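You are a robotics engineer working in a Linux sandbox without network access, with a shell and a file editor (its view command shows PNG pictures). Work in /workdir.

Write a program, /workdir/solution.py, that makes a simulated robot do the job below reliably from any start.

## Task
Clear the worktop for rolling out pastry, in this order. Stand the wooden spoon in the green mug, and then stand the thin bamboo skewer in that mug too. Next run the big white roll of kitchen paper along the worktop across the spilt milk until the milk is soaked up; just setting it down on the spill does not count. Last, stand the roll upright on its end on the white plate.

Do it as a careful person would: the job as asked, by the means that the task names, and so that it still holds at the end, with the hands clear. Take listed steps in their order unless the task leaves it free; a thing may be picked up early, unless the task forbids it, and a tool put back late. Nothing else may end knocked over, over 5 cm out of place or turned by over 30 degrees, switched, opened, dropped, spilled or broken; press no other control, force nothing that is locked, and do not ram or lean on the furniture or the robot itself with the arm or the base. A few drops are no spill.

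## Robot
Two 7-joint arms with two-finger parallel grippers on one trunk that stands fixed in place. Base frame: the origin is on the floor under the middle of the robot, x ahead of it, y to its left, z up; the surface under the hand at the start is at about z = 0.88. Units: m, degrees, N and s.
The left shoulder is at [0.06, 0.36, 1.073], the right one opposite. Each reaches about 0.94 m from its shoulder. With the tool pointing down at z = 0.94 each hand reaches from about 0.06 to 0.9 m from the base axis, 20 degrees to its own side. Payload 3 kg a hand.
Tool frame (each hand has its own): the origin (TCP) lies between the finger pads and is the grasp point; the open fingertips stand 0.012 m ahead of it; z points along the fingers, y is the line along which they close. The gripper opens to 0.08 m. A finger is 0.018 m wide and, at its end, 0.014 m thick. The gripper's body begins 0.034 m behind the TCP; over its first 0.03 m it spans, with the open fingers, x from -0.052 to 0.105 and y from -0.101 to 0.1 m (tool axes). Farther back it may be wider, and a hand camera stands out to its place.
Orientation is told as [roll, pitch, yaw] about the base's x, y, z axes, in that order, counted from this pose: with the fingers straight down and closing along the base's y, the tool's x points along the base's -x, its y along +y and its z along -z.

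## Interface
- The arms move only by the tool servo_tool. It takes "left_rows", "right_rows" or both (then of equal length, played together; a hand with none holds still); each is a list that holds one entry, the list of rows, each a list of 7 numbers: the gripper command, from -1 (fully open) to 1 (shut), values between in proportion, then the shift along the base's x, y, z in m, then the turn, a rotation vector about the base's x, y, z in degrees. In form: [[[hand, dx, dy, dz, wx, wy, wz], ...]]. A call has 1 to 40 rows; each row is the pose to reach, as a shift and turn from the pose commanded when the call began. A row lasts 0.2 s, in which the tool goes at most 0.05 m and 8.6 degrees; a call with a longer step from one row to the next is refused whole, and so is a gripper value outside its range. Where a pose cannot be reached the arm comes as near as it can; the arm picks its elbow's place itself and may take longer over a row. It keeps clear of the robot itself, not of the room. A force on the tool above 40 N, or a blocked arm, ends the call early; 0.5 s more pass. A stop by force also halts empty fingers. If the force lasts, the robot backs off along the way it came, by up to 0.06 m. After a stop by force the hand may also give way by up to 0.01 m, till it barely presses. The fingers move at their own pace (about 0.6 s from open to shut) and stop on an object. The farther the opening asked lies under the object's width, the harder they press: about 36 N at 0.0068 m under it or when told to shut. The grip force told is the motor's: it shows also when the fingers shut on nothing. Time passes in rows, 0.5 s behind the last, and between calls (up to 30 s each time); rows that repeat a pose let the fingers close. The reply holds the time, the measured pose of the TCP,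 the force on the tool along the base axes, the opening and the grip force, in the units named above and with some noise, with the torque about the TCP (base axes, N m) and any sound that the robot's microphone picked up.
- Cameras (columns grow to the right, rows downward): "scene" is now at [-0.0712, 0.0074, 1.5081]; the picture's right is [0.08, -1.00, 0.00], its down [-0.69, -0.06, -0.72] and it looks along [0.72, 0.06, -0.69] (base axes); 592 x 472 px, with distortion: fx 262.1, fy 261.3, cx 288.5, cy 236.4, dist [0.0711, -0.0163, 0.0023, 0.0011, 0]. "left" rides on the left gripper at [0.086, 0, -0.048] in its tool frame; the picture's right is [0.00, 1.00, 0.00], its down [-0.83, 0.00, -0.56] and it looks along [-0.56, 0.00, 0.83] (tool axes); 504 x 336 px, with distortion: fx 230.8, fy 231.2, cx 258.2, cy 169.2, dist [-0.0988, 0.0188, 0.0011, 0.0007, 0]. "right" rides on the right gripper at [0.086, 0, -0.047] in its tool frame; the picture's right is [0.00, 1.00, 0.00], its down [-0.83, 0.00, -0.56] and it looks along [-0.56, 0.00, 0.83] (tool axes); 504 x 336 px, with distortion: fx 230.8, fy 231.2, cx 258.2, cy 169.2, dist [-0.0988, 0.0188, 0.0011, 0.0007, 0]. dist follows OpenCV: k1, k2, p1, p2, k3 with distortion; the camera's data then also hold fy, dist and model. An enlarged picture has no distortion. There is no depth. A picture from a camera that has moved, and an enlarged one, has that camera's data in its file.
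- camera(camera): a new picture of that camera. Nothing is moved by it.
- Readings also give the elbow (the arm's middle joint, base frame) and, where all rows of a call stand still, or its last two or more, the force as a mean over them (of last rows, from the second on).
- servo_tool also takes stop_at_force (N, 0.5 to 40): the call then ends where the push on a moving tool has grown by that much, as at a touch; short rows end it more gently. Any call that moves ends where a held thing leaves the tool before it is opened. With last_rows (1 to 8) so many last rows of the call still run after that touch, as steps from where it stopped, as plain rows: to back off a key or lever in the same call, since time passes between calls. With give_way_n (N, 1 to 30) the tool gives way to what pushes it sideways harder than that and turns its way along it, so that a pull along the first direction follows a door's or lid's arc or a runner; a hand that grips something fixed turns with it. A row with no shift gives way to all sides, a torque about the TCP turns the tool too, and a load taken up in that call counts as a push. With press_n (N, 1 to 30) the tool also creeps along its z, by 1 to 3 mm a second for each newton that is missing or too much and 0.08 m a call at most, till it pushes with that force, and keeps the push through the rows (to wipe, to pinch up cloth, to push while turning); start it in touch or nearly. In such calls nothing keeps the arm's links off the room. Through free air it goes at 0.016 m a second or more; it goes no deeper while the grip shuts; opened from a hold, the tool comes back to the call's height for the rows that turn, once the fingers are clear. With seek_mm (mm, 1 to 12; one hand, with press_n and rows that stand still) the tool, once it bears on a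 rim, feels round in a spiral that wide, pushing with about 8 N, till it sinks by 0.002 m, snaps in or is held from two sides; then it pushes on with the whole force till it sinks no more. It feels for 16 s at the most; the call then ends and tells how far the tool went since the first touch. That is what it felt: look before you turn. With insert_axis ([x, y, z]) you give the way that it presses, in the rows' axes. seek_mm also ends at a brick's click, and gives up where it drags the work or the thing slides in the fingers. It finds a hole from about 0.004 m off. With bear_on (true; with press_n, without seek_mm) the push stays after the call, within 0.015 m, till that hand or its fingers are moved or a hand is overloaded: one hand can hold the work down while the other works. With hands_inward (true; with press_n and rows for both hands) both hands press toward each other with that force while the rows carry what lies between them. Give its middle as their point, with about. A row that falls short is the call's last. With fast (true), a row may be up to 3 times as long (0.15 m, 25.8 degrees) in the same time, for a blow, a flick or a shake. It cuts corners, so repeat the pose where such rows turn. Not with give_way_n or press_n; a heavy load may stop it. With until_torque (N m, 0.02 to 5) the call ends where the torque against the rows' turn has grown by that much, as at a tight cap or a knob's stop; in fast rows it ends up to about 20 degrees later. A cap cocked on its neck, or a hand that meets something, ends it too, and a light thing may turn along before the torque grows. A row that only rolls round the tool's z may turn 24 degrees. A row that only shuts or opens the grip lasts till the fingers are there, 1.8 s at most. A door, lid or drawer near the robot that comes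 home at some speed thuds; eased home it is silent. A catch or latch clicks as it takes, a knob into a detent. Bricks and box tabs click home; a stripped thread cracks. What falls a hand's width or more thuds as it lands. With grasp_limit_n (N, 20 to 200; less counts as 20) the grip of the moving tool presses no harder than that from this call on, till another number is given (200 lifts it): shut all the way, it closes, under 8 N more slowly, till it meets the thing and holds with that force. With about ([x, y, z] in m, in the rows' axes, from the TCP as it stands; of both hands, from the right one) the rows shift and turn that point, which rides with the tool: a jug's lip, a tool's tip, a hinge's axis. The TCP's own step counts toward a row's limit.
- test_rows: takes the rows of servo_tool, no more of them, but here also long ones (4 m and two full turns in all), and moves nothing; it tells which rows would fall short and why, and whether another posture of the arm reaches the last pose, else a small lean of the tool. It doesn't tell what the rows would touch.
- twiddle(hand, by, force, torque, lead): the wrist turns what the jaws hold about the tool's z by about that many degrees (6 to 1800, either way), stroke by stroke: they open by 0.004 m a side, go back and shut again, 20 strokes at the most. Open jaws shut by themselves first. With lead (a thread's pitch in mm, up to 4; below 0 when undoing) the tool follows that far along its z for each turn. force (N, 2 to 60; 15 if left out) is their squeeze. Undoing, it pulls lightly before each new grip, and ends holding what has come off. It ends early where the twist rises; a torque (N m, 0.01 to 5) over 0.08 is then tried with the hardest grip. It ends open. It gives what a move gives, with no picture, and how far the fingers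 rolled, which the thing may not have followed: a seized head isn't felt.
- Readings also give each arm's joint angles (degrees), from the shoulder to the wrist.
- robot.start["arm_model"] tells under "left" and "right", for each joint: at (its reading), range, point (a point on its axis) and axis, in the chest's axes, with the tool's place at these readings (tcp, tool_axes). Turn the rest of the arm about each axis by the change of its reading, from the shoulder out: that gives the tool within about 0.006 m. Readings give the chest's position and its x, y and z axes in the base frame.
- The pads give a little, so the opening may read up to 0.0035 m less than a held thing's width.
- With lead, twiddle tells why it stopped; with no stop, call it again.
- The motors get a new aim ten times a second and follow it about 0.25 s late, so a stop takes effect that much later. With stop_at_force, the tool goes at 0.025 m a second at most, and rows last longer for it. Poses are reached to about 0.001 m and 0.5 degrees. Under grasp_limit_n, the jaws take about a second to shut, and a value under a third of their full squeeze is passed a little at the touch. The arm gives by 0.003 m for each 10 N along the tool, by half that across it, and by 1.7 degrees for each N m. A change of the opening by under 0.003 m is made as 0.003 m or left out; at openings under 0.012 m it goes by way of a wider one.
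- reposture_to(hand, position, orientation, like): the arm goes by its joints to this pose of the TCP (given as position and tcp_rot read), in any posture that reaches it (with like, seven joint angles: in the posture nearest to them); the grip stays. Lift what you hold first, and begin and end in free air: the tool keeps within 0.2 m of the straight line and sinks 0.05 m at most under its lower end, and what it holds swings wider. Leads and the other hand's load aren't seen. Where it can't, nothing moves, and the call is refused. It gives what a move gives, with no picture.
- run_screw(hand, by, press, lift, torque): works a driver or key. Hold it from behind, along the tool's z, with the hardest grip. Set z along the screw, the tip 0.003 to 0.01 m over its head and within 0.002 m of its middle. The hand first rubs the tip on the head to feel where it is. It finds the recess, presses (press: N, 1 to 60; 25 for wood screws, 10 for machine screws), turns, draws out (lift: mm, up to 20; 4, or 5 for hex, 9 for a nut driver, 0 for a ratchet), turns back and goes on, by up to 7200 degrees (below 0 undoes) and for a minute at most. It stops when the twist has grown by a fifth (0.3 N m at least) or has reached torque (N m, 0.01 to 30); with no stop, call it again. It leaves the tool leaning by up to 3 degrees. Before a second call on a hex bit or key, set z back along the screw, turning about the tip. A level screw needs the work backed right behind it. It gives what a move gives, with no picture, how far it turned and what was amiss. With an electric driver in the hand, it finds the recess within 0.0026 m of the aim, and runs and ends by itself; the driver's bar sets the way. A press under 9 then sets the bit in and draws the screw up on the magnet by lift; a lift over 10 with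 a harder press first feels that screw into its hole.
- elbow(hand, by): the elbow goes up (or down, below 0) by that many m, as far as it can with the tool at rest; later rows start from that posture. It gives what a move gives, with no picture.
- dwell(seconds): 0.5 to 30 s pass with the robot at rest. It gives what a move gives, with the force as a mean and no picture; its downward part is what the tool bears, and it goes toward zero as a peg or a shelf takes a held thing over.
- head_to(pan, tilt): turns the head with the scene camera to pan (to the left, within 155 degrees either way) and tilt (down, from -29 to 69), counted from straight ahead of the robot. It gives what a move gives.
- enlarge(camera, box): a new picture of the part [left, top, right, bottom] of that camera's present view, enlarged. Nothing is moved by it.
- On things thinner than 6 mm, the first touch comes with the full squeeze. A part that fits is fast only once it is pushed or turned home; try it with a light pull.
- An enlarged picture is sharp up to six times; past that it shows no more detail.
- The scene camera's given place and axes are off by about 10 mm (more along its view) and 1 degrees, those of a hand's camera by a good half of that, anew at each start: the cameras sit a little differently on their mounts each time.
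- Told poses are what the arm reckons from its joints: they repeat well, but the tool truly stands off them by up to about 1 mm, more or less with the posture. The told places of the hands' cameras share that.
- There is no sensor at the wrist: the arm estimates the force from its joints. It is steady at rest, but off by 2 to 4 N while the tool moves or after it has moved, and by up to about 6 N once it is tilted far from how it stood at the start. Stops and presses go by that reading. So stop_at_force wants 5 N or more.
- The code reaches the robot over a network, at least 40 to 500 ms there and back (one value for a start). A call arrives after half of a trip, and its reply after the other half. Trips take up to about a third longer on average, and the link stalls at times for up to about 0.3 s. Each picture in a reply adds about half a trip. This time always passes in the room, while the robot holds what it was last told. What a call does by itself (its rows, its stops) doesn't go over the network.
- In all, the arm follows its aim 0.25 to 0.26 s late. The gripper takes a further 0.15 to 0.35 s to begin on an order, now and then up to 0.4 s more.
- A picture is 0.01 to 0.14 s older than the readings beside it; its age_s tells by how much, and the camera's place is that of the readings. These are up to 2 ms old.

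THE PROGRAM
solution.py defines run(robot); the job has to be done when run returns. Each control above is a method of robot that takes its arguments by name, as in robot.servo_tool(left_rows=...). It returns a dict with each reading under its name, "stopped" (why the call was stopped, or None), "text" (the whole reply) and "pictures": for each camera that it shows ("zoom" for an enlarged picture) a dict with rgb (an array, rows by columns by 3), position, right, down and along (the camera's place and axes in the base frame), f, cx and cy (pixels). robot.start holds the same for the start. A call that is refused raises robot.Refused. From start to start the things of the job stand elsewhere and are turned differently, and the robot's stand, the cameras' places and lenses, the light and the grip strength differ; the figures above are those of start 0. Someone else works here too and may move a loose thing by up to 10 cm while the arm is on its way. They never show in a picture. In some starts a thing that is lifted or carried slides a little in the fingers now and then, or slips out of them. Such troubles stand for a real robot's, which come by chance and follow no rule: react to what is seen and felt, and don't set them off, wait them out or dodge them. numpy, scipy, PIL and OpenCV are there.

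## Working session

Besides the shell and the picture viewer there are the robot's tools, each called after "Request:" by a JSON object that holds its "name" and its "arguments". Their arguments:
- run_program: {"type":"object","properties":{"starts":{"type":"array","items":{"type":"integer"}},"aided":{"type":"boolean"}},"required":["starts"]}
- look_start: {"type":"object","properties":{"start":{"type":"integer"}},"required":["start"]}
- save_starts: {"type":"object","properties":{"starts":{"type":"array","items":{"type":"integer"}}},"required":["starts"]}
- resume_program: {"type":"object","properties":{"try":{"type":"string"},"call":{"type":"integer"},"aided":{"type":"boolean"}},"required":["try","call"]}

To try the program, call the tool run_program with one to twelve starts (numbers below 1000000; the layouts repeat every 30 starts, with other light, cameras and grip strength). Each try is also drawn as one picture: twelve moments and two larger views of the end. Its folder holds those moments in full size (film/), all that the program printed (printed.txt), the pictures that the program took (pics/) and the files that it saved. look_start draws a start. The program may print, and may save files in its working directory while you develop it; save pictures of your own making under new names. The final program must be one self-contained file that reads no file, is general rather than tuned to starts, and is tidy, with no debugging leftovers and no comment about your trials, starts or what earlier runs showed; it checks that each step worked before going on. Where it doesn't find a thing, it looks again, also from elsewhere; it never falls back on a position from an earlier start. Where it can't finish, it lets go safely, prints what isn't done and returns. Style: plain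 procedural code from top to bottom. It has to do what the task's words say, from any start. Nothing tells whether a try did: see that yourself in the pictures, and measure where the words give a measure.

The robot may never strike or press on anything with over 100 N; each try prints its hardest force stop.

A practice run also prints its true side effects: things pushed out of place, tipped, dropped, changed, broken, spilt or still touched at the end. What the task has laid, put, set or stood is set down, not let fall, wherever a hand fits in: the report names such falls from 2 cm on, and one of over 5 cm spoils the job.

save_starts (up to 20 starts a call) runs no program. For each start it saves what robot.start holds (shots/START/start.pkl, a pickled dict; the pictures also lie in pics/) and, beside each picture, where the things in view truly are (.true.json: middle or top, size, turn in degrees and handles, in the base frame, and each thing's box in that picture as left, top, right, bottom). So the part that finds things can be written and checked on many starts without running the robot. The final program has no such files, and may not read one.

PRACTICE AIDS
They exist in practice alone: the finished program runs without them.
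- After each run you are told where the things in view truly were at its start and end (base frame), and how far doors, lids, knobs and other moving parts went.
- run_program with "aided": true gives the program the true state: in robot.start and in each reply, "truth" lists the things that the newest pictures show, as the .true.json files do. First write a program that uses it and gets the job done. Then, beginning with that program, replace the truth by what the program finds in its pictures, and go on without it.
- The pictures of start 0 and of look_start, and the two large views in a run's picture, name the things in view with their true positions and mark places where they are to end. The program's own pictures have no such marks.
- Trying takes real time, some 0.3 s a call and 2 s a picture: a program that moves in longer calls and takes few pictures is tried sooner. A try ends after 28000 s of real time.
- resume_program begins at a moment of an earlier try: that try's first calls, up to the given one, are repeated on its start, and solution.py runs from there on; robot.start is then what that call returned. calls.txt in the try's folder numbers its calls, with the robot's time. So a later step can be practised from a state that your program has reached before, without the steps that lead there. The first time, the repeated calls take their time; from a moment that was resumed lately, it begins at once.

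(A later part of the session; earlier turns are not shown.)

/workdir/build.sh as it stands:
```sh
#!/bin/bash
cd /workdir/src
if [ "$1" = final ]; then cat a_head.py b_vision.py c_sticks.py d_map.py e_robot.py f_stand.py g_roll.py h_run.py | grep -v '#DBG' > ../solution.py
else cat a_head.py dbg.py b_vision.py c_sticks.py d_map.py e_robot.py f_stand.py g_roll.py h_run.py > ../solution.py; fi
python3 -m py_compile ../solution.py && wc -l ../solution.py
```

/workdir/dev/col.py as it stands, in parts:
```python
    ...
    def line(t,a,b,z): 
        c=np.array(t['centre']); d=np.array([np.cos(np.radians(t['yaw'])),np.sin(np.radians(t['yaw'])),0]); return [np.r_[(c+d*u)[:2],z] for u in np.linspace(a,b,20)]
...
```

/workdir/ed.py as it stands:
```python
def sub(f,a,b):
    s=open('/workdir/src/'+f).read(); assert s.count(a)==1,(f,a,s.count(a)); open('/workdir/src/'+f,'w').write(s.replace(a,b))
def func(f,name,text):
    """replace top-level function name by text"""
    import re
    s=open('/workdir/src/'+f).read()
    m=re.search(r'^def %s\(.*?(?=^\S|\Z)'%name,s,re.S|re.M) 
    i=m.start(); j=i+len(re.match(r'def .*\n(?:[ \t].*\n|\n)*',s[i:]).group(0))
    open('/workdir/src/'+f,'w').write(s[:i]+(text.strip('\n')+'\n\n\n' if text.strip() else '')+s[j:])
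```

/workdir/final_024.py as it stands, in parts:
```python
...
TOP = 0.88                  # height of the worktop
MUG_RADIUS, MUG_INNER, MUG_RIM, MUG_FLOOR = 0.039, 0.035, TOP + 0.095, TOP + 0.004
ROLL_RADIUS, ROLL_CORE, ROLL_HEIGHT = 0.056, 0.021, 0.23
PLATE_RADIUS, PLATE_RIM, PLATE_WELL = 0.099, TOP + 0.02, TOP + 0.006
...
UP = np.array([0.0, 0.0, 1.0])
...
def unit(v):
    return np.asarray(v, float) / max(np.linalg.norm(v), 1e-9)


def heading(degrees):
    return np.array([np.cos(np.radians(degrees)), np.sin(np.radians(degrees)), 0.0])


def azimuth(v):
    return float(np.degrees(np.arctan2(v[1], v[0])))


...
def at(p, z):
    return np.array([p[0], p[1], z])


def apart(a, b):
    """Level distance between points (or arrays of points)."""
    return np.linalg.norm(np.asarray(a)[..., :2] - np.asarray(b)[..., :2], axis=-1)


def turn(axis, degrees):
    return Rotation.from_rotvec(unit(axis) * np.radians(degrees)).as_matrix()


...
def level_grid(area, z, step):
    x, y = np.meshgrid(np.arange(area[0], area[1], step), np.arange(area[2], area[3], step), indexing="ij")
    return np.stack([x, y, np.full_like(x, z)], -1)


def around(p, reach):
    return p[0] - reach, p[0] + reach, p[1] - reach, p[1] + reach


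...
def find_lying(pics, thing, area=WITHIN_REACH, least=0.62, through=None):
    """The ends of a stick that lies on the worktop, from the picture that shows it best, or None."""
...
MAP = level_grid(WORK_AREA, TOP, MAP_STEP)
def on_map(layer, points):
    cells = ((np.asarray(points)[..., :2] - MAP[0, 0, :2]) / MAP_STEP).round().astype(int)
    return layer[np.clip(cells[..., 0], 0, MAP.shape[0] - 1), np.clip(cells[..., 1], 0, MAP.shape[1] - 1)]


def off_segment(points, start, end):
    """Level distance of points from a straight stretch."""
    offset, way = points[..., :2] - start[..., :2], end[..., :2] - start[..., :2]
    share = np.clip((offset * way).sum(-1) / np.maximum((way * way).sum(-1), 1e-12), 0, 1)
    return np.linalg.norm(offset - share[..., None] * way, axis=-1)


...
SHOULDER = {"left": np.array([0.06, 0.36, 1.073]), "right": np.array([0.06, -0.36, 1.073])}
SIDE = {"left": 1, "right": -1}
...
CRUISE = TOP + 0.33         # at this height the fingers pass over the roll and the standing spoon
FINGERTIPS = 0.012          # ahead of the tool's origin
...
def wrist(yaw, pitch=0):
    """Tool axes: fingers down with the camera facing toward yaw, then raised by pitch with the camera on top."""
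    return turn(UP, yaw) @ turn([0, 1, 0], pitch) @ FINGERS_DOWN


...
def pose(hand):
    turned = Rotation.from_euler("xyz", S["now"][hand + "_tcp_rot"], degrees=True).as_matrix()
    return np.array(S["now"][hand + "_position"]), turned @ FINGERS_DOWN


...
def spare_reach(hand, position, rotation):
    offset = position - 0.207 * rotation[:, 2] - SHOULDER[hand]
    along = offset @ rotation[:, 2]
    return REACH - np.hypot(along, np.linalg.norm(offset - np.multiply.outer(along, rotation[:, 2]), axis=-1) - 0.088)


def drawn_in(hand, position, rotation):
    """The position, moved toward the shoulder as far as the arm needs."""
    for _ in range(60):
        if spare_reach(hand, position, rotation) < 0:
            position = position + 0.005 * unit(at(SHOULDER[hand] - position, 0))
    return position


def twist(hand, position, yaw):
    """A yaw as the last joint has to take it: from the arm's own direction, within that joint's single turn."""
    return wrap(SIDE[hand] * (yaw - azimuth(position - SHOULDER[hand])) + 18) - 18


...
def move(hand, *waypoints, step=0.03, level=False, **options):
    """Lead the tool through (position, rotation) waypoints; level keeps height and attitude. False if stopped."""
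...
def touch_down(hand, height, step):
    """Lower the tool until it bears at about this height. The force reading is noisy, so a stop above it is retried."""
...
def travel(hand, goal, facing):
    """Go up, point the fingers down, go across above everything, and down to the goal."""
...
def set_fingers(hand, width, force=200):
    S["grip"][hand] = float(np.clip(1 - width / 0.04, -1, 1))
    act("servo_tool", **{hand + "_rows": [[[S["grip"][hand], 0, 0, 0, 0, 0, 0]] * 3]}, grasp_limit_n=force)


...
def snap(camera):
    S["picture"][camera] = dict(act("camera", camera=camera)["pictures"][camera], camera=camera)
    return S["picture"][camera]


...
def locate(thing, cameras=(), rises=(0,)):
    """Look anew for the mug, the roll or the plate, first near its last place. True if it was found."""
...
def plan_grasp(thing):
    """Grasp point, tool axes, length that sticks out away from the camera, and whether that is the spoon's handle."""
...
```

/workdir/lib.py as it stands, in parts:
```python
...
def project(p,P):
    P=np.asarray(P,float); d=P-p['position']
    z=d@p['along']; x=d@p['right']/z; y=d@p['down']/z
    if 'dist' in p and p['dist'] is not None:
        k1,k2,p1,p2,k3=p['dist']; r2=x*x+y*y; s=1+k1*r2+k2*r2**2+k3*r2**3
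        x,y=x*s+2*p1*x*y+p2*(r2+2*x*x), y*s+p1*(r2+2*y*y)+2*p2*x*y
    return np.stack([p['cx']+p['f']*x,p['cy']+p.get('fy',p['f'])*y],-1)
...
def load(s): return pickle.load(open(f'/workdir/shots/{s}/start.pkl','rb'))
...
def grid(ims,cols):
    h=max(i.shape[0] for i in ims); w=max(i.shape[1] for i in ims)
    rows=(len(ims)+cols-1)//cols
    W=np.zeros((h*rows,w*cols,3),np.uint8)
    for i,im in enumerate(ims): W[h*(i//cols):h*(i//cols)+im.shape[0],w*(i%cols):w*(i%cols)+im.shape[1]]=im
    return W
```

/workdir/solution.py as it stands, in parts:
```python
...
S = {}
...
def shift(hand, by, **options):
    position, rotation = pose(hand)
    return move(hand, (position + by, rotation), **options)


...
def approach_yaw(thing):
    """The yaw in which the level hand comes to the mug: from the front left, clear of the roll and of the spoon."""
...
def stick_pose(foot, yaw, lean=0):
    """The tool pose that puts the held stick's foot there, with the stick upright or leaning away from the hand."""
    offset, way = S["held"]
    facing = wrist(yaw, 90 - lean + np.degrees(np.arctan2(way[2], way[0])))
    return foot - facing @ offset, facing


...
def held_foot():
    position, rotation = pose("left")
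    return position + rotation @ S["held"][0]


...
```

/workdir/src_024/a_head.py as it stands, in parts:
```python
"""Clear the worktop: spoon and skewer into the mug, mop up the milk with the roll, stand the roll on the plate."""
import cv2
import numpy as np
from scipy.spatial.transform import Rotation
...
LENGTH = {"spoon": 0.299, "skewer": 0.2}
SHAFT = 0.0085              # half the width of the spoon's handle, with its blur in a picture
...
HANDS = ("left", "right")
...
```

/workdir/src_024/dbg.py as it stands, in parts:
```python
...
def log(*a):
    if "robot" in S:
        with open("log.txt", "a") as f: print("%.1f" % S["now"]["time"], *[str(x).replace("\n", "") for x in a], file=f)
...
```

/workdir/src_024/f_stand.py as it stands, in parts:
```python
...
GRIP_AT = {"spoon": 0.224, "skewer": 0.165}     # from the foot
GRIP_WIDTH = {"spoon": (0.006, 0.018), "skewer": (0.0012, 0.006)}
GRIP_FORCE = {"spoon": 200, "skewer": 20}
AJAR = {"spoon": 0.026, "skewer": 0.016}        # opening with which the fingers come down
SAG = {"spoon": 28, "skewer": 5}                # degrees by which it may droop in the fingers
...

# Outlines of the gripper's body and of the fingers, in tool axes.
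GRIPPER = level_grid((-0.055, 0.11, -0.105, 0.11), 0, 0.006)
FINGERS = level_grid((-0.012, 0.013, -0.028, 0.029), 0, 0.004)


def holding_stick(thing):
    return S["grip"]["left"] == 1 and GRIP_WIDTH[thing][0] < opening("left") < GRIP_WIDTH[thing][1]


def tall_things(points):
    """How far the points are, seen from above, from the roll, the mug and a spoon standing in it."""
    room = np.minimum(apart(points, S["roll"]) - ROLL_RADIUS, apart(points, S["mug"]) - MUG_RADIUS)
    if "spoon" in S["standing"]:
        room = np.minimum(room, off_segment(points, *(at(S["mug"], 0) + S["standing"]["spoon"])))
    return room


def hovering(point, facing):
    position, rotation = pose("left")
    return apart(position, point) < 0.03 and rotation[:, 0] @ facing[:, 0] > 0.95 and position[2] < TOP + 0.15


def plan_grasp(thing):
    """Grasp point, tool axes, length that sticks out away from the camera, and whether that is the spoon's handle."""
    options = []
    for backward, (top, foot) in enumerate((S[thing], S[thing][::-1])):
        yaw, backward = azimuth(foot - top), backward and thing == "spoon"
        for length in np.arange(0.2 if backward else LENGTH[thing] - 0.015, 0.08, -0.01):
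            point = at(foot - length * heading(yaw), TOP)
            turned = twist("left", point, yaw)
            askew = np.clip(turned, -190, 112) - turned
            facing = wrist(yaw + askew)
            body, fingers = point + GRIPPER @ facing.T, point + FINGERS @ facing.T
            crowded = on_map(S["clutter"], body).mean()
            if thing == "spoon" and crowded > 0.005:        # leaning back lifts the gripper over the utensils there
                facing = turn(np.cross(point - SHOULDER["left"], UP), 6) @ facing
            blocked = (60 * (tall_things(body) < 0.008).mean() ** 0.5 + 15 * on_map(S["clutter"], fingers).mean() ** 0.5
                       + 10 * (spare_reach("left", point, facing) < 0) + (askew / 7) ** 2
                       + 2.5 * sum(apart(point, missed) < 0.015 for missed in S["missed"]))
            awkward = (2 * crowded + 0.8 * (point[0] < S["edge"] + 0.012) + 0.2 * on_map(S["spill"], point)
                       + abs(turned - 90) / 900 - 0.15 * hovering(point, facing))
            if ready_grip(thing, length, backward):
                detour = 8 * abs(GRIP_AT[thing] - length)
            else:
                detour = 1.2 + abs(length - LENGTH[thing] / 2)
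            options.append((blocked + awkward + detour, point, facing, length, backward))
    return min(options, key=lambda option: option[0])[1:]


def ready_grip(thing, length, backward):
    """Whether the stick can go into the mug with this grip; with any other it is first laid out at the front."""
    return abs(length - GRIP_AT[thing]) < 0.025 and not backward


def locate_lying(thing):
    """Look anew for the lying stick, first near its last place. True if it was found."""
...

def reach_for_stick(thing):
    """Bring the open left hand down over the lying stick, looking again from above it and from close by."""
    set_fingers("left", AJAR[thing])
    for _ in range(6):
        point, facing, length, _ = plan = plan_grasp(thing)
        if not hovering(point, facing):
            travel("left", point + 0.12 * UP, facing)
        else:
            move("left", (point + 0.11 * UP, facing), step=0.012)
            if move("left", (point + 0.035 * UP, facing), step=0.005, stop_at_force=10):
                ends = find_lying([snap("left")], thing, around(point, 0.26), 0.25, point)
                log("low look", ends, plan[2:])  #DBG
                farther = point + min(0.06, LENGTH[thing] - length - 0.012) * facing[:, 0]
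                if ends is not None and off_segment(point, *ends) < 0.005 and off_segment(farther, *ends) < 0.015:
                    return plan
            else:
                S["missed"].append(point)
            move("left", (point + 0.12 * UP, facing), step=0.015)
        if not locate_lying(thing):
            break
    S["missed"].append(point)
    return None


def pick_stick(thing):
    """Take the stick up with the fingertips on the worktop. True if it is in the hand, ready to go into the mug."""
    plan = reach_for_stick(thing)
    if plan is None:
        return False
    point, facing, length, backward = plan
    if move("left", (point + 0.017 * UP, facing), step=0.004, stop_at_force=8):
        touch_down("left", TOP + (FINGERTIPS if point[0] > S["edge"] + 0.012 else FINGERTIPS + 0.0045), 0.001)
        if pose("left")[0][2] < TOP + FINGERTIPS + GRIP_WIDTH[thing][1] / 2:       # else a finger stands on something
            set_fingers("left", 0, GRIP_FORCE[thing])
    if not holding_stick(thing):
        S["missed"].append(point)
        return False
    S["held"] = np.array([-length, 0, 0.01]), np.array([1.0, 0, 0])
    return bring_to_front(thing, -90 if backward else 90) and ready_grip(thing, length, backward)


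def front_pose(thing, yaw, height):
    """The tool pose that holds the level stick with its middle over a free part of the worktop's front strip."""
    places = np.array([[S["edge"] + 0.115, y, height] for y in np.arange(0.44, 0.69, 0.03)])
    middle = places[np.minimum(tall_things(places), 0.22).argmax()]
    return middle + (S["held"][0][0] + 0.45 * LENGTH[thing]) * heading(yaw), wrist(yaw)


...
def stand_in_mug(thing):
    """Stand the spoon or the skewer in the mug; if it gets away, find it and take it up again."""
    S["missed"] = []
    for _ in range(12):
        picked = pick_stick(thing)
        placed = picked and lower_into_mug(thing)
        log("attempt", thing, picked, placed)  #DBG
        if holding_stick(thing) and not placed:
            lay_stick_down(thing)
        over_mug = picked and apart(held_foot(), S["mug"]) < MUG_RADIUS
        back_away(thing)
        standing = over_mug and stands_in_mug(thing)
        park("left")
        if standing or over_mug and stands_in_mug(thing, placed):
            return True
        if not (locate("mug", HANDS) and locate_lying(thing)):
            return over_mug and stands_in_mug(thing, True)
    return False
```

```bash
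cd /workdir && cp final_024.py solution.py && cat > /tmp/v.py <<'EOF'
import sys,pickle,numpy as np,cv2
sys.path.insert(0,'/workdir')
import solution as X
from lib import grid
X.S.update(mount={c:np.zeros(6) for c in X.CAMERAS},tint={c:np.ones(3,np.float32) for c in X.CAMERAS})
out=pickle.load(open('/workdir/runs/030_start0/shape.pkl','rb'))
ims=[]
for pic,(p,R),now in out:
    im=np.ascontiguousarray(pic['rgb'][...,::-1]); 
    def box(lo,hi,col):
        c=np.array(np.meshgrid(*zip(lo,hi),indexing='ij')).reshape(3,-1).T
        uv=X.project(pic,p+c@R.T)
        for i in range(8):
            for j in range(i):
                if bin(i^j).count('1')==1: cv2.line(im,tuple(uv[i].astype(int)),tuple(uv[j].astype(int)),col,1)
    box((-0.033,-0.101,-0.1),(0.033,0.101,-0.036),(0,255,0))
    box((0.033,-0.022,-0.08),(0.105,0.022,-0.034),(0,0,255))
    box((-0.009,-0.014,-0.034),(0.009,0.014,0.012),(255,255,0))
    ims.append(cv2.resize(im,None,fx=760/im.shape[1],fy=760/im.shape[1]))
    print(now['left_joint angles'],now['left_elbow'],im.shape)
cv2.imwrite('/tmp/m.png',grid(ims,2))
EOF
python3 /tmp/v.py
```

```text
[10.9, -1.3, 16.8, 98.1, 0.4, 83.2, 27.7] [0.1259, 0.3229, 1.391] (476, 592, 3)
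[10.2, -1.5, 17.5, 98.3, 0.4, 82.9, 117.7] [0.125, 0.3232, 1.3911] (476, 592, 3)
[12.8, -1.3, 15.0, 98.0, 0.2, 83.3, -122.0] [0.1259, 0.323, 1.391] (476, 592, 3)
[29.4, 41.1, 9.7, 25.5, -13.7, 158.4, -8.7] [0.287, 0.2161, 1.2579] (476, 592, 3)
```

View /tmp/m.png

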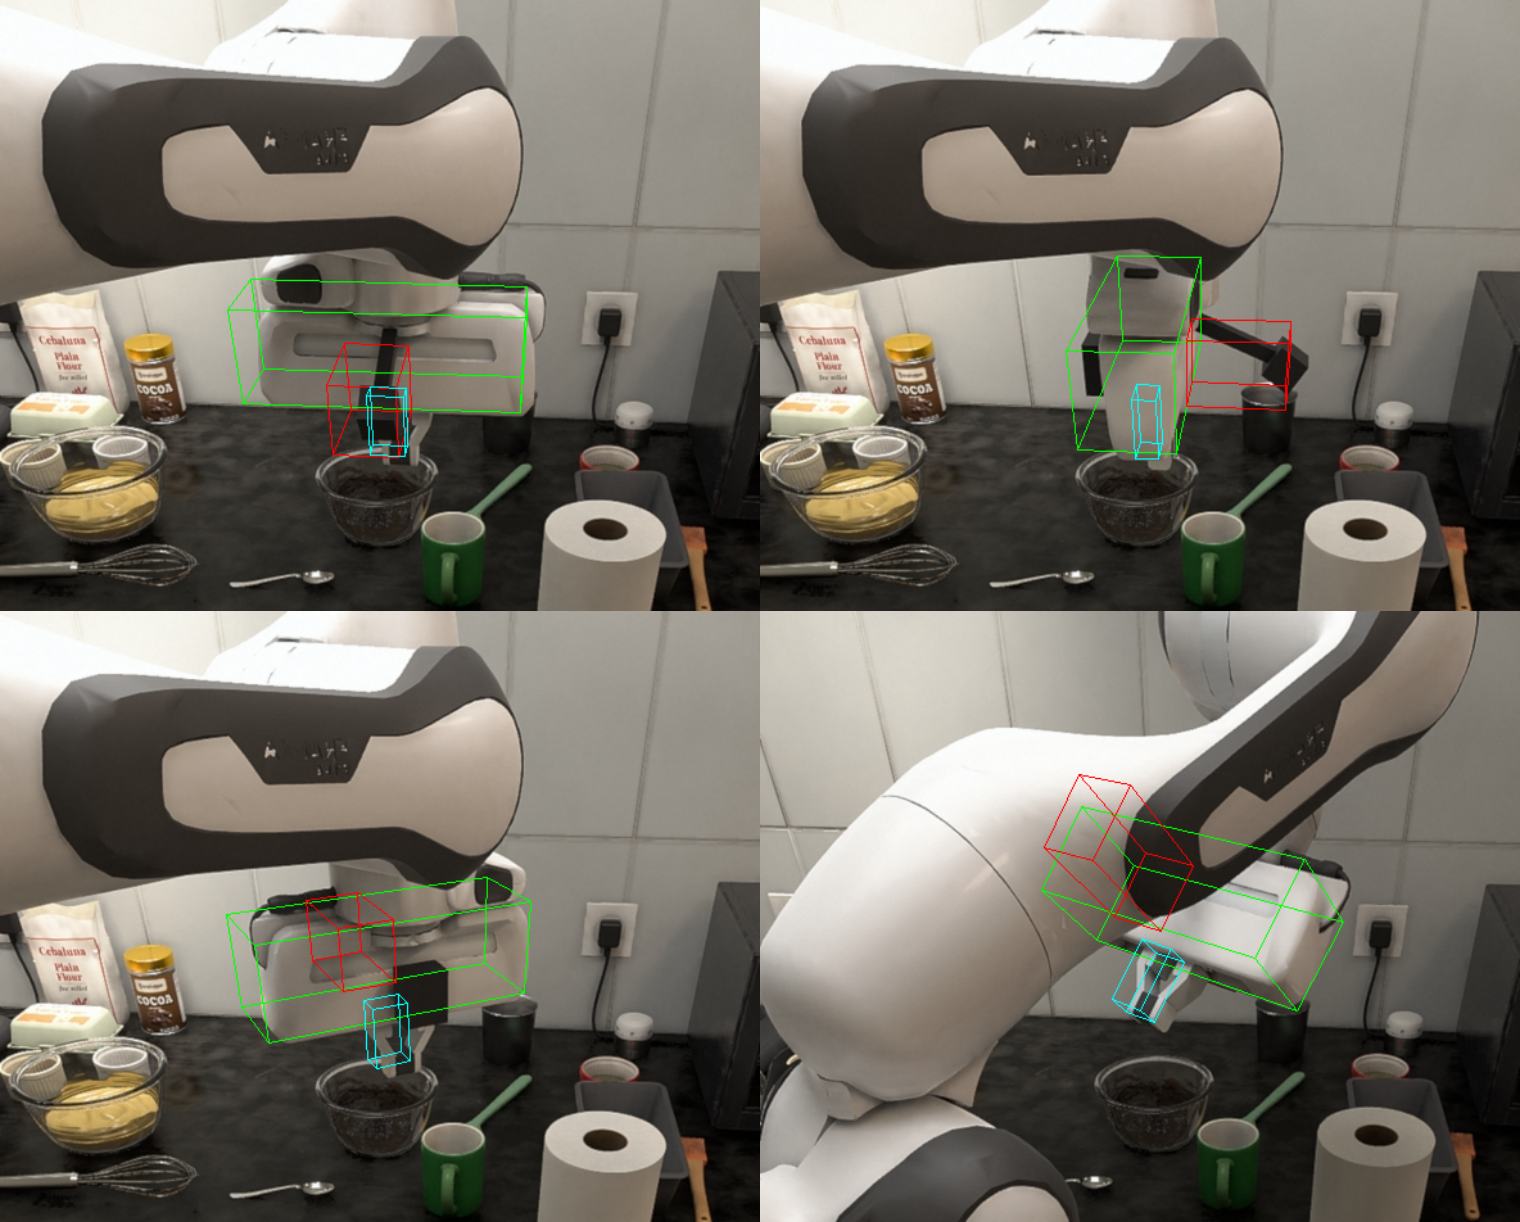

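```bash
cd /workdir && cat > dev/feas.py <<'EOF'
import sys,pickle,numpy as np,cv2,time
sys.path.insert(0,'/workdir')
import final_024 as X
from final_024 import *
L=pickle.load(open('dev/layouts.pkl','rb'))
def block(x,y,z,step=0.012):
    return np.stack(np.meshgrid(*[np.linspace(a,b,2+int((b-a)/step)) for a,b in (x,y)],z),-1).reshape(-1,3)
HAND=np.vstack([block((-.028,.028),(-.101,.101),[-.037,-.1]),block((-.052,.105),(-.02,.02),[-.036,-.08]),block((-.05,.05),(-.05,.05),[-.11,-.16],.03)])
FING=block((-.009,.009),(-.022,.022),[.012,-.01],.006)
TIP=block((-.009,.009),(-.014,.014),[.012,-.01],.006)
ARM=block((0,.3),(-.055,.125),[0],.025)
def relief(roll=True):
    h=np.where(S['clutter'],0.06,0.0)
    h[apart(MAP,S['plate'])<PLATE_RADIUS]=0.02
    h[off_segment(MAP,S['mug'],S['mug']+0.07*S['handle'])<0.012]=0.085
    h[apart(MAP,S['mug'])<MUG_RADIUS+0.005]=0.1
    if roll: h[apart(MAP,S['roll'])<ROLL_RADIUS+0.006]=0.235
    foot,top=at(S['mug'],0)+S['standing']['spoon']
    for p in np.linspace(foot,top,20): 
        m=apart(MAP,p)<0.014; h[m]=np.maximum(h[m],p[2]-TOP)
    return TOP+h
def clear(h,hand,pos,R,tips):
    """pos (N,3)"""
    ok=spare_reach(hand,pos,R)>0
    pts=pos[:,None]+HAND@R.T
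    ok&=(pts[...,2]>on_map(h,pts)+0.003).all(1)
    pts=pos[:,None]+tips@R.T
    ok&=(pts[...,2]>on_map(h,pts)-0.002).all(1)
    c=pos-0.207*R[:,2]; back=SHOULDER[hand]-c; back[:,2]=0; back/=np.linalg.norm(back,axis=1,keepdims=True)
    right=np.cross(UP,back)
    w=c+0.088*back-0.088*np.outer(back@R[:,2],R[:,2])
    pts=w[:,None]+(ARM[:,:1]-0.05)*back[:,None]+ARM[:,1:2]*right[:,None]+(0.3*np.maximum(0,ARM[:,:1]-0.05)-0.055)*UP
    return ok&(pts[...,2]>on_map(h,pts)).all(1)
def grasp_ok(h,ends,hand='left',pitches=(0,),askews=(0,)):
    pts=np.linspace(*ends,21)[1:-1].copy(); 
    for yaw0 in (azimuth(ends[1]-ends[0]),azimuth(ends[0]-ends[1])):
        for a in askews:
            t=twist(hand,pts[9],yaw0+a)
            if not -190<t<125: continue
            for p in pitches:
                R=wrist(yaw0+a,p); pts[:,2]=TOP+(TIP@R.T)[:,2].min()*-1
                if clear(h,hand,pts,R,FING).any(): return True
    return False
def rakes(h,ends,hand):
    out=[]
    pts=np.linspace(*ends,11); pts[0]=pts[0]*.6+pts[1]*.4; pts[-1]=pts[-1]*.6+pts[-2]*.4
    rad=unit(at(ends.mean(0)-SHOULDER[hand],0))
    for lean in (0,15,30):
        for tw in range(-180,112,30):
            R=turn(np.cross(rad,UP),lean)@wrist(azimuth(rad)+SIDE[hand]*tw)
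            low=(TIP@R.T); tip=low[low[:,2]<low[:,2].min()+0.002].mean(0)
            for sgn in (1,-1):
                n=heading(azimuth(ends[1]-ends[0])+90*sgn)
                base=pts*[1,1,0]+TOP*UP-tip+0.001*UP
                ok=clear(h,hand,base-0.02*n,R,TIP)
                for d in (0,0.02,0.04,0.06,0.08):
                    if not ok.any(): break
                    ok=ok&clear(h,hand,base+d*n,R,TIP)
                    if d>=0.04:
                        out+=[(tuple(pts[i]),sgn,d) for i in np.flatnonzero(ok)]
    return set(out)
def after(ends,p,sgn,d):
    n=heading(azimuth(ends[1]-ends[0])+90*sgn); u=unit(ends[1]-ends[0]); m=ends.mean(0); a=(np.array(p)-m)@u
    s=np.array([-.1,.1]); k=0.0033
    disp=d*(k+a*s)/(k+a*a)
    e=ends+np.outer(disp,n); c=e.mean(0); u=unit(e[1]-e[0])
    return c+np.outer(s,u)
if __name__=='__main__':
    rng=np.random.default_rng(0); res=[]
    for k,s in L.items():
        S.clear(); S.update(s)
        away=unit(turn(UP,-42)@at(S['mug']-SHOULDER['left'],0))
        S['standing']={'spoon':np.array([at(-0.028*away,0.884),at(0.13*away,1.136)])}; S['missed']=[]
        h=relief(); h2=relief(False)
        n=0
        while n<10:
            mid=at(S['mug'][:2]-0.06*away[:2]+rng.normal(0,0.11,2),TOP); u=heading(rng.uniform(0,180)); ends=mid+np.outer([-.1,.1],u)
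            pts=np.linspace(*ends,40)
            if (apart(pts,S['mug'])<MUG_RADIUS).any() or (apart(pts,S['roll'])<ROLL_RADIUS).any() or on_map(S['clutter'],pts).any() or pts[:,0].min()<S['edge']: continue
            n+=1
            S['skewer']=ends
            S['now']={'left_position':[0,0,2],'left_tcp_rot':[0,0,0]}
            p,R,_,_=plan_grasp('skewer')
            old=bool(clear(h,'left',(p+0.012*UP)[None],R,FING)[0])
            A=grasp_ok(h,ends,askews=(0,-12,12))
            B=A or grasp_ok(h,ends,pitches=(-15,15,25),askews=(0,-12,12,-25,25))
            f=lambda hh,hand:any(grasp_ok(h,after(ends,*r)) for r in sorted(rakes(hh,ends,hand),key=lambda r:-r[2])[:60])
            C=A or f(h,'left')
            D=C or f(h,'right')
            E=D or f(h2,'right') or f(h2,'left')
            res.append((old,A,B,C,C or B,D,D or B,E))
    print('old, cross, +pitch, left rake, both, +right rake, +pitch, no roll',np.mean(res,0).round(2))
EOF
time python3 dev/feas.py
```

```text
old, cross, +pitch, left rake, both, +right rake, +pitch, no roll [0.41 0.58 0.69 0.6  0.7  0.6  0.7  0.64]
real	0m20.320s
user	0m19.358s
sys	0m0.686s
```

```bash
cd /workdir && cat > dev/feas2.py <<'EOF'
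import sys
sys.path.insert(0,'/workdir/dev')
from feas import *
rng=np.random.default_rng(0); res=[]
V={'up':((0,),(0,)),'up+ask12':((0,),(0,-12,12)),'p':((0,-12,12,24),(0,)),'p36':((0,-12,12,24,36),(0,)),'p+12':((0,-12,12,24),(0,-12,12)),'p36+12':((0,-12,12,24,36),(0,-12,12)),'p+24':((0,-12,12,24),(0,-12,12,-24,24)),'p36+24':((0,-12,12,24,36),(0,-12,12,-24,24)),'p36+36':((0,-12,12,24,36),(0,-12,12,-24,24,-36,36))}
for k,s in L.items():
    S.clear(); S.update(s)
    away=unit(turn(UP,-42)@at(S['mug']-SHOULDER['left'],0))
    S['standing']={'spoon':np.array([at(-0.028*away,0.884),at(0.13*away,1.136)])}; S['missed']=[]
    h=relief()
    n=0
    while n<20:
        mid=at(S['mug'][:2]-0.09*away[:2]+rng.normal(0,0.11,2),TOP); u=heading(rng.uniform(0,180)); ends=mid+np.outer([-.1,.1],u)
        pts=np.linspace(*ends,40)
        if (apart(pts,S['mug'])<MUG_RADIUS).any() or (apart(pts,S['roll'])<ROLL_RADIUS).any() or on_map(S['clutter'],pts).any() or pts[:,0].min()<S['edge']: continue
        n+=1
        res.append([grasp_ok(h,ends,pitches=p,askews=a) for p,a in V.values()])
print(dict(zip(V,np.mean(res,0).round(2))))
EOF
time python3 dev/feas2.py
```

```text
{'up': np.float64(0.59), 'up+ask12': np.float64(0.63), 'p': np.float64(0.66), 'p36': np.float64(0.67), 'p+12': np.float64(0.7), 'p36+12': np.float64(0.72), 'p+24': np.float64(0.73), 'p36+24': np.float64(0.75), 'p36+36': np.float64(0.77)}
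real	0m21.490s
user	0m21.194s
sys	0m0.373s
```

```bash
cd /workdir && cat > /tmp/e.py <<'EOF'
import sys; sys.path.insert(0,'/workdir')
from ed import *
F='f_stand.py'
sub('a_head.py','import cv2\n','from itertools import product\n\nimport cv2\n')
sub(F,'''# Outlines of the gripper's body and of the fingers, in tool axes.
GRIPPER = level_grid((-0.055, 0.11, -0.105, 0.11), 0, 0.006)
FINGERS = level_grid((-0.012, 0.013, -0.028, 0.029), 0, 0.004)
''','''# In tool axes: outlines of the whole gripper and of the fingers, and the undersides of the hand's parts.
GRIPPER = level_grid((-0.055, 0.11, -0.105, 0.11), 0, 0.006)
FINGERS = level_grid((-0.012, 0.013, -0.028, 0.029), 0, 0.004)
HAND_PARTS = np.vstack([level_grid(area, -behind_tool, 0.01).reshape(-1, 3) for area, behind_tool in (
    ((-0.01, 0.011, -0.025, 0.026), 0), ((-0.055, 0.106, -0.02, 0.021), 0.034), ((-0.03, 0.031, -0.1, 0.101), 0.036),
    ((-0.03, 0.031, -0.1, 0.101), 0.1), ((-0.06, 0.061, -0.06, 0.061), 0.12))])
FOREARM = level_grid((-0.3, 0.06, -0.125, 0.06), -0.055, 0.012).reshape(-1, 3)      # from the wrist, facing outward
''')
func(F,'plan_grasp','''
def relief():
    """For each cell of the map, how high the roll, the mug with its handle or a spoon standing in it comes there."""
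    parts = [(S["roll"], ROLL_RADIUS + 0.005), (S["mug"], MUG_RADIUS), (S["mug"] + 0.06 * S["handle"], 0.012)]
    if "spoon" in S["standing"]:
        parts += [(top, SHAFT) for top in np.linspace(*(at(S["mug"], 0) + S["standing"]["spoon"]), 20)]
    return np.max([np.where(apart(MAP, top) < radius + 0.005, top[2] + 0.005, TOP) for top, radius in parts], 0)


def gets_down(point, facing, heights):
    """Whether the left arm can put its fingertips on the worktop at this point and stay clear of these heights."""
    position, outward = point + FINGERTIPS * UP, turn(UP, azimuth(point - SHOULDER["left"]))
    arm = position + np.vstack([HAND_PARTS @ facing.T, FOREARM @ outward.T - 0.207 * facing[:, 2]])
    return spare_reach("left", position, facing) > 0 and (arm[:, 2] > on_map(heights, arm)).all()


def hindrance(point, facing):
    """How much speaks against a grip: things near the hand, misses at the same point, the front edge, the milk."""
    body, fingers = point + GRIPPER @ facing.T, point + FINGERS @ facing.T
    return (3 * (tall_things(body) < 0.008).mean() ** 0.5 + 2 * on_map(S["clutter"], body).mean()
            + 15 * on_map(S["clutter"], fingers).mean() ** 0.5
            + 2.5 * sum(apart(point, missed) < 0.015 for missed in S["missed"])
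            + 0.8 * (point[0] < S["edge"] + 0.012) + 0.2 * on_map(S["spill"], point) - 0.15 * hovering(point, facing))


def plan_grasp(thing):
    """The best grip on the lying stick, or None if the arm can't get at it.

    With a grip that is not ready for the mug, the stick is only fetched to the front and laid out there."""
    options, heights = [], relief()
    for first in (0, 1):
        top, foot = S[thing][first], S[thing][1 - first]
        yaw, backward = azimuth(foot - top), first == 1 and thing == "spoon"
        shortest = 0.08 if thing == "spoon" and not backward else 0.01
        lengths = np.arange(0.2 if backward else LENGTH[thing] - 0.015, shortest, -0.01)
        for length, aside, pitch in product(lengths, (0, -12, 12), (0, -12, 12, 24)):
            point = at(foot - length * heading(yaw), TOP)
            turned = twist("left", point, yaw)
            askew = np.clip(turned + aside, -190, 112) - turned
            facing = wrist(yaw + askew, pitch)
            if thing == "spoon" and pitch == 0 and on_map(S["clutter"], point + GRIPPER @ facing.T).mean() > 0.005:
                facing = turn(np.cross(point - SHOULDER["left"], UP), 6) @ facing       # lifts it over the utensils
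            if abs(askew) < 25 and gets_down(point, facing, heights):
                ready = abs(length - GRIP_AT[thing]) < 0.025 and pitch == 0 and not backward
                detour = 8 * abs(GRIP_AT[thing] - length) if ready else 1.2 + abs(length - LENGTH[thing] / 2)
                cost = hindrance(point, facing) + detour + (askew / 7) ** 2 + abs(pitch) / 30 + abs(turned - 90) / 900
                options.append(dict(cost=cost, point=point, facing=facing, length=length, yaw=yaw, pitch=pitch,
                                    ready=ready, backward=backward))
    return min(options, key=lambda option: option["cost"], default=None)
''')
func(F,'ready_grip','')
func(F,'reach_for_stick','''
def reach_for_stick(thing):
    """Bring the open left hand down over the lying stick, looking again from above it and from close by."""
    set_fingers("left", AJAR[thing])
    for _ in range(6):
        grip = plan_grasp(thing)
        log("plan", grip and {k: np.round(v, 3).tolist() for k, v in grip.items() if k != "facing"})  #DBG
        if grip is None:
            return None
        point, facing = grip["point"], grip["facing"]
        if not hovering(point, facing):
            travel("left", point + 0.12 * UP, facing)
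            if not hovering(point, facing):
                break
        else:
            move("left", (point + 0.11 * UP, facing), step=0.012)
            if move("left", (point + 0.035 * UP, facing), step=0.005, stop_at_force=10):
                ends = find_lying([snap("left")], thing, around(point, 0.26), 0.25, point)
                log("low look", ends)  #DBG
                farther = point - min(0.06, LENGTH[thing] - grip["length"] - 0.012) * heading(grip["yaw"])
                if ends is not None and off_segment(point, *ends) < 0.005 and off_segment(farther, *ends) < 0.015:
                    return grip
            else:
                S["missed"].append(point)
            move("left", (point + 0.12 * UP, facing), step=0.015)
        if not locate_lying(thing):
            break
    S["missed"].append(point)
    return None
''')
func(F,'pick_stick','''
def pick_stick(thing):
    """Take the stick up with the fingertips on the worktop. True if it is in the hand, ready to go into the mug."""
    grip = reach_for_stick(thing)
    if grip is None:
        return False
    point, lowest = grip["point"], TOP + FINGERTIPS + 0.0001 * abs(grip["pitch"])
    if move("left", (at(point, lowest + 0.005), grip["facing"]), step=0.004, stop_at_force=8):
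        touch_down("left", lowest if point[0] > S["edge"] + 0.012 else lowest + 0.0045, 0.001)
        if pose("left")[0][2] < lowest + GRIP_WIDTH[thing][1] / 2:      # else a finger stands on something
            set_fingers("left", 0, GRIP_FORCE[thing])
    if not holding_stick(thing):
        S["missed"].append(point)
        return False
    S["held"] = np.array([-grip["length"], 0, 0.01]), np.array([1.0, 0, 0])
    return bring_to_front(thing, -90 if grip["backward"] else 90, grip["pitch"]) and grip["ready"]
''')
func(F,'front_pose','''
def front_pose(thing, yaw, height, pitch=0):
    """The tool pose that holds the level stick with its middle over a free part of the worktop's front strip."""
    places = np.array([[S["edge"] + 0.115, y, height] for y in np.arange(0.44, 0.69, 0.03)])
    middle = places[np.minimum(tall_things(places), 0.22).argmax()]
    return middle + (S["held"][0][0] + 0.45 * LENGTH[thing]) * heading(yaw), wrist(yaw, pitch)
''')
func(F,'bring_to_front','''
def bring_to_front(thing, yaw, pitch):
    """Lift the level stick, carry it to the front strip and turn it there about its middle to this yaw."""
    position, rotation = pose("left")
    first, low = azimuth(rotation[:, 1]) - 90, TOP + 0.06 + 0.8 * GRIP_AT[thing] * np.sin(np.radians(SAG[thing]))
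    there, facing = front_pose(thing, first, low, pitch)
    swing = twist("left", there, yaw) - twist("left", position, first)
    stick = S["held"][0] + np.outer(np.linspace(0, LENGTH[thing], 20), S["held"][1])
    swept = np.linspace(position, there, 25)[:, None] + np.vstack([HAND_PARTS, stick]) @ wrist(first).T
    rise = max(on_map(relief(), swept).max() - TOP, 0.1 * (position[0] > S["edge"] + 0.27))
    height = min(low + rise, CRUISE)
    across = [(drawn_in("left", at(position, height), rotation), rotation), (at(there, height), facing)]
    turning = [front_pose(thing, first + part, low, pitch) for part in np.linspace(0, swing, int(abs(swing) / 20) + 2)]
    return (move("left", (position + 0.02 * UP, rotation), step=0.007)
            and move("left", *across, *turning)
            and holding_stick(thing))
''')
sub(F,'''        if not (locate("mug", HANDS) and locate_lying(thing)):''','''        if not (locate("mug", HANDS) and locate("roll", HANDS) and locate_lying(thing)):''')
EOF
python3 /tmp/e.py && ./build.sh && awk 'length>120' src/*.py | grep -v DBG | head; cat > dev/cmp_plan.py <<'EOF'
import sys,pickle,numpy as np,time
sys.path.insert(0,'/workdir')
import final_024 as O, solution as N
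L=pickle.load(open('dev/layouts.pkl','rb'))
rng=np.random.default_rng(0); diff=0;n=0;T=[];none=0;rd=np.zeros(2)
for k,s in L.items():
  for thing in ('spoon','skewer'):
    for rep in range(3):
        s=dict(L[k]); 
        if rep:
            e=s[thing]; m=e.mean(0); e=m+(e-m)@O.turn(O.UP,rng.uniform(-25,25)).T+rng.uniform(0.04,0.1)*O.heading(rng.uniform(0,360))
            pts=np.linspace(*e,30)
            if pts[:,0].min()<s['edge'] or (O.apart(pts,s['mug'])<0.05).any() or O.on_map(s['clutter'],pts).any(): continue
            s[thing]=e
        away=O.unit(O.turn(O.UP,-42)@O.at(s['mug']-O.SHOULDER['left'],0))
        s['standing']={'spoon':np.array([O.at(-0.028*away,0.884),O.at(0.13*away,1.136)])} if thing=='skewer' else {}
        s['missed']=[]; s['now']={'left_position':[0,0,2],'left_tcp_rot':[0,0,0]}
        for M in (O,N): M.S.clear(); M.S.update(s)
        p,R,l,b=O.plan_grasp(thing); t=time.process_time(); g=N.plan_grasp(thing); T.append(time.process_time()-t); n+=1
        if g is None: print(k,thing,rep,'NONE',p); continue
        rd+=[O.ready_grip(thing,l,b),g['ready']]
        if O.apart(p,g['point'])>0.002 or np.abs(R-g['facing']).max()>0.02:
            diff+=1; print(k,thing,rep,'old %.3f b%d r%d'%(l,b,O.ready_grip(thing,l,b)),'new %.3f b%d r%d p%d cost %.2f'%(g['length'],g['backward'],g['ready'],g['pitch'],g['cost']),'mug %.3f %.3f'%(O.apart(p,s['mug']),O.apart(g['point'],s['mug'])))
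print(n,diff,rd,np.mean(T),np.max(T))
EOF
python3 dev/cmp_plan.py
```

```text
1335 ../solution.py
    log("   ", hand[0], r[hand + "_position"], r[hand + "_tcp_rot"], "F", r[hand + "_wrist_force"], "op", r[hand + "_opening"], r[hand + "_grasp_force"], "q", [round(q) for q in r[hand + "_joint angles"]], r["stopped"] or "", *extra)
21 spoon 2 old 0.144 b0 r0 new 0.224 b0 r1 p0 cost 0.37 mug 0.227 0.171
158 1 [153. 154.] 0.15817411518354424 0.19359905200000005
```

```bash
cd /workdir && cat > dev/dropnear.py <<'EOF'


_over = bring_over_mug
DROPS_OF = {"skewer": 3, "spoon": 0}
def bring_over_mug(thing):
    S.setdefault("rng", np.random.default_rng(int(S["mug"][0] * 1e6)))
    S.setdefault("left_to_drop", dict(DROPS_OF))
    if S["left_to_drop"][thing] > 0:
        S["left_to_drop"][thing] -= 1
        rng, yaw = S["rng"], approach_yaw(thing)
        spot = at(S["mug"] + rng.uniform(0.065, 0.11) * heading(yaw + rng.uniform(-40, 60)), TOP + rng.uniform(0.01, 0.05))
        foot = held_foot()
        near = foot + max(0, apart(foot, S["mug"]) - 0.13) * unit(at(S["mug"] - foot, 0))
        if move("left", stick_pose(near, yaw), stick_pose(at(near, TOP + 0.11), yaw), stick_pose(at(spot, TOP + 0.11), yaw)):
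            move("left", stick_pose(spot, yaw, rng.uniform(-8, 8)), step=0.005, stop_at_force=6)
            log("LET GO at", spot)
            set_fingers("left", 0.05)
            shift("left", -0.05 * pose("left")[1][:, 2], step=0.015)
        return False
    return _over(thing)

def soak_up_milk():
    return False
EOF
./build.sh && cat dev/dropnear.py >> solution.py
```

```text
1335 ../solution.py
```

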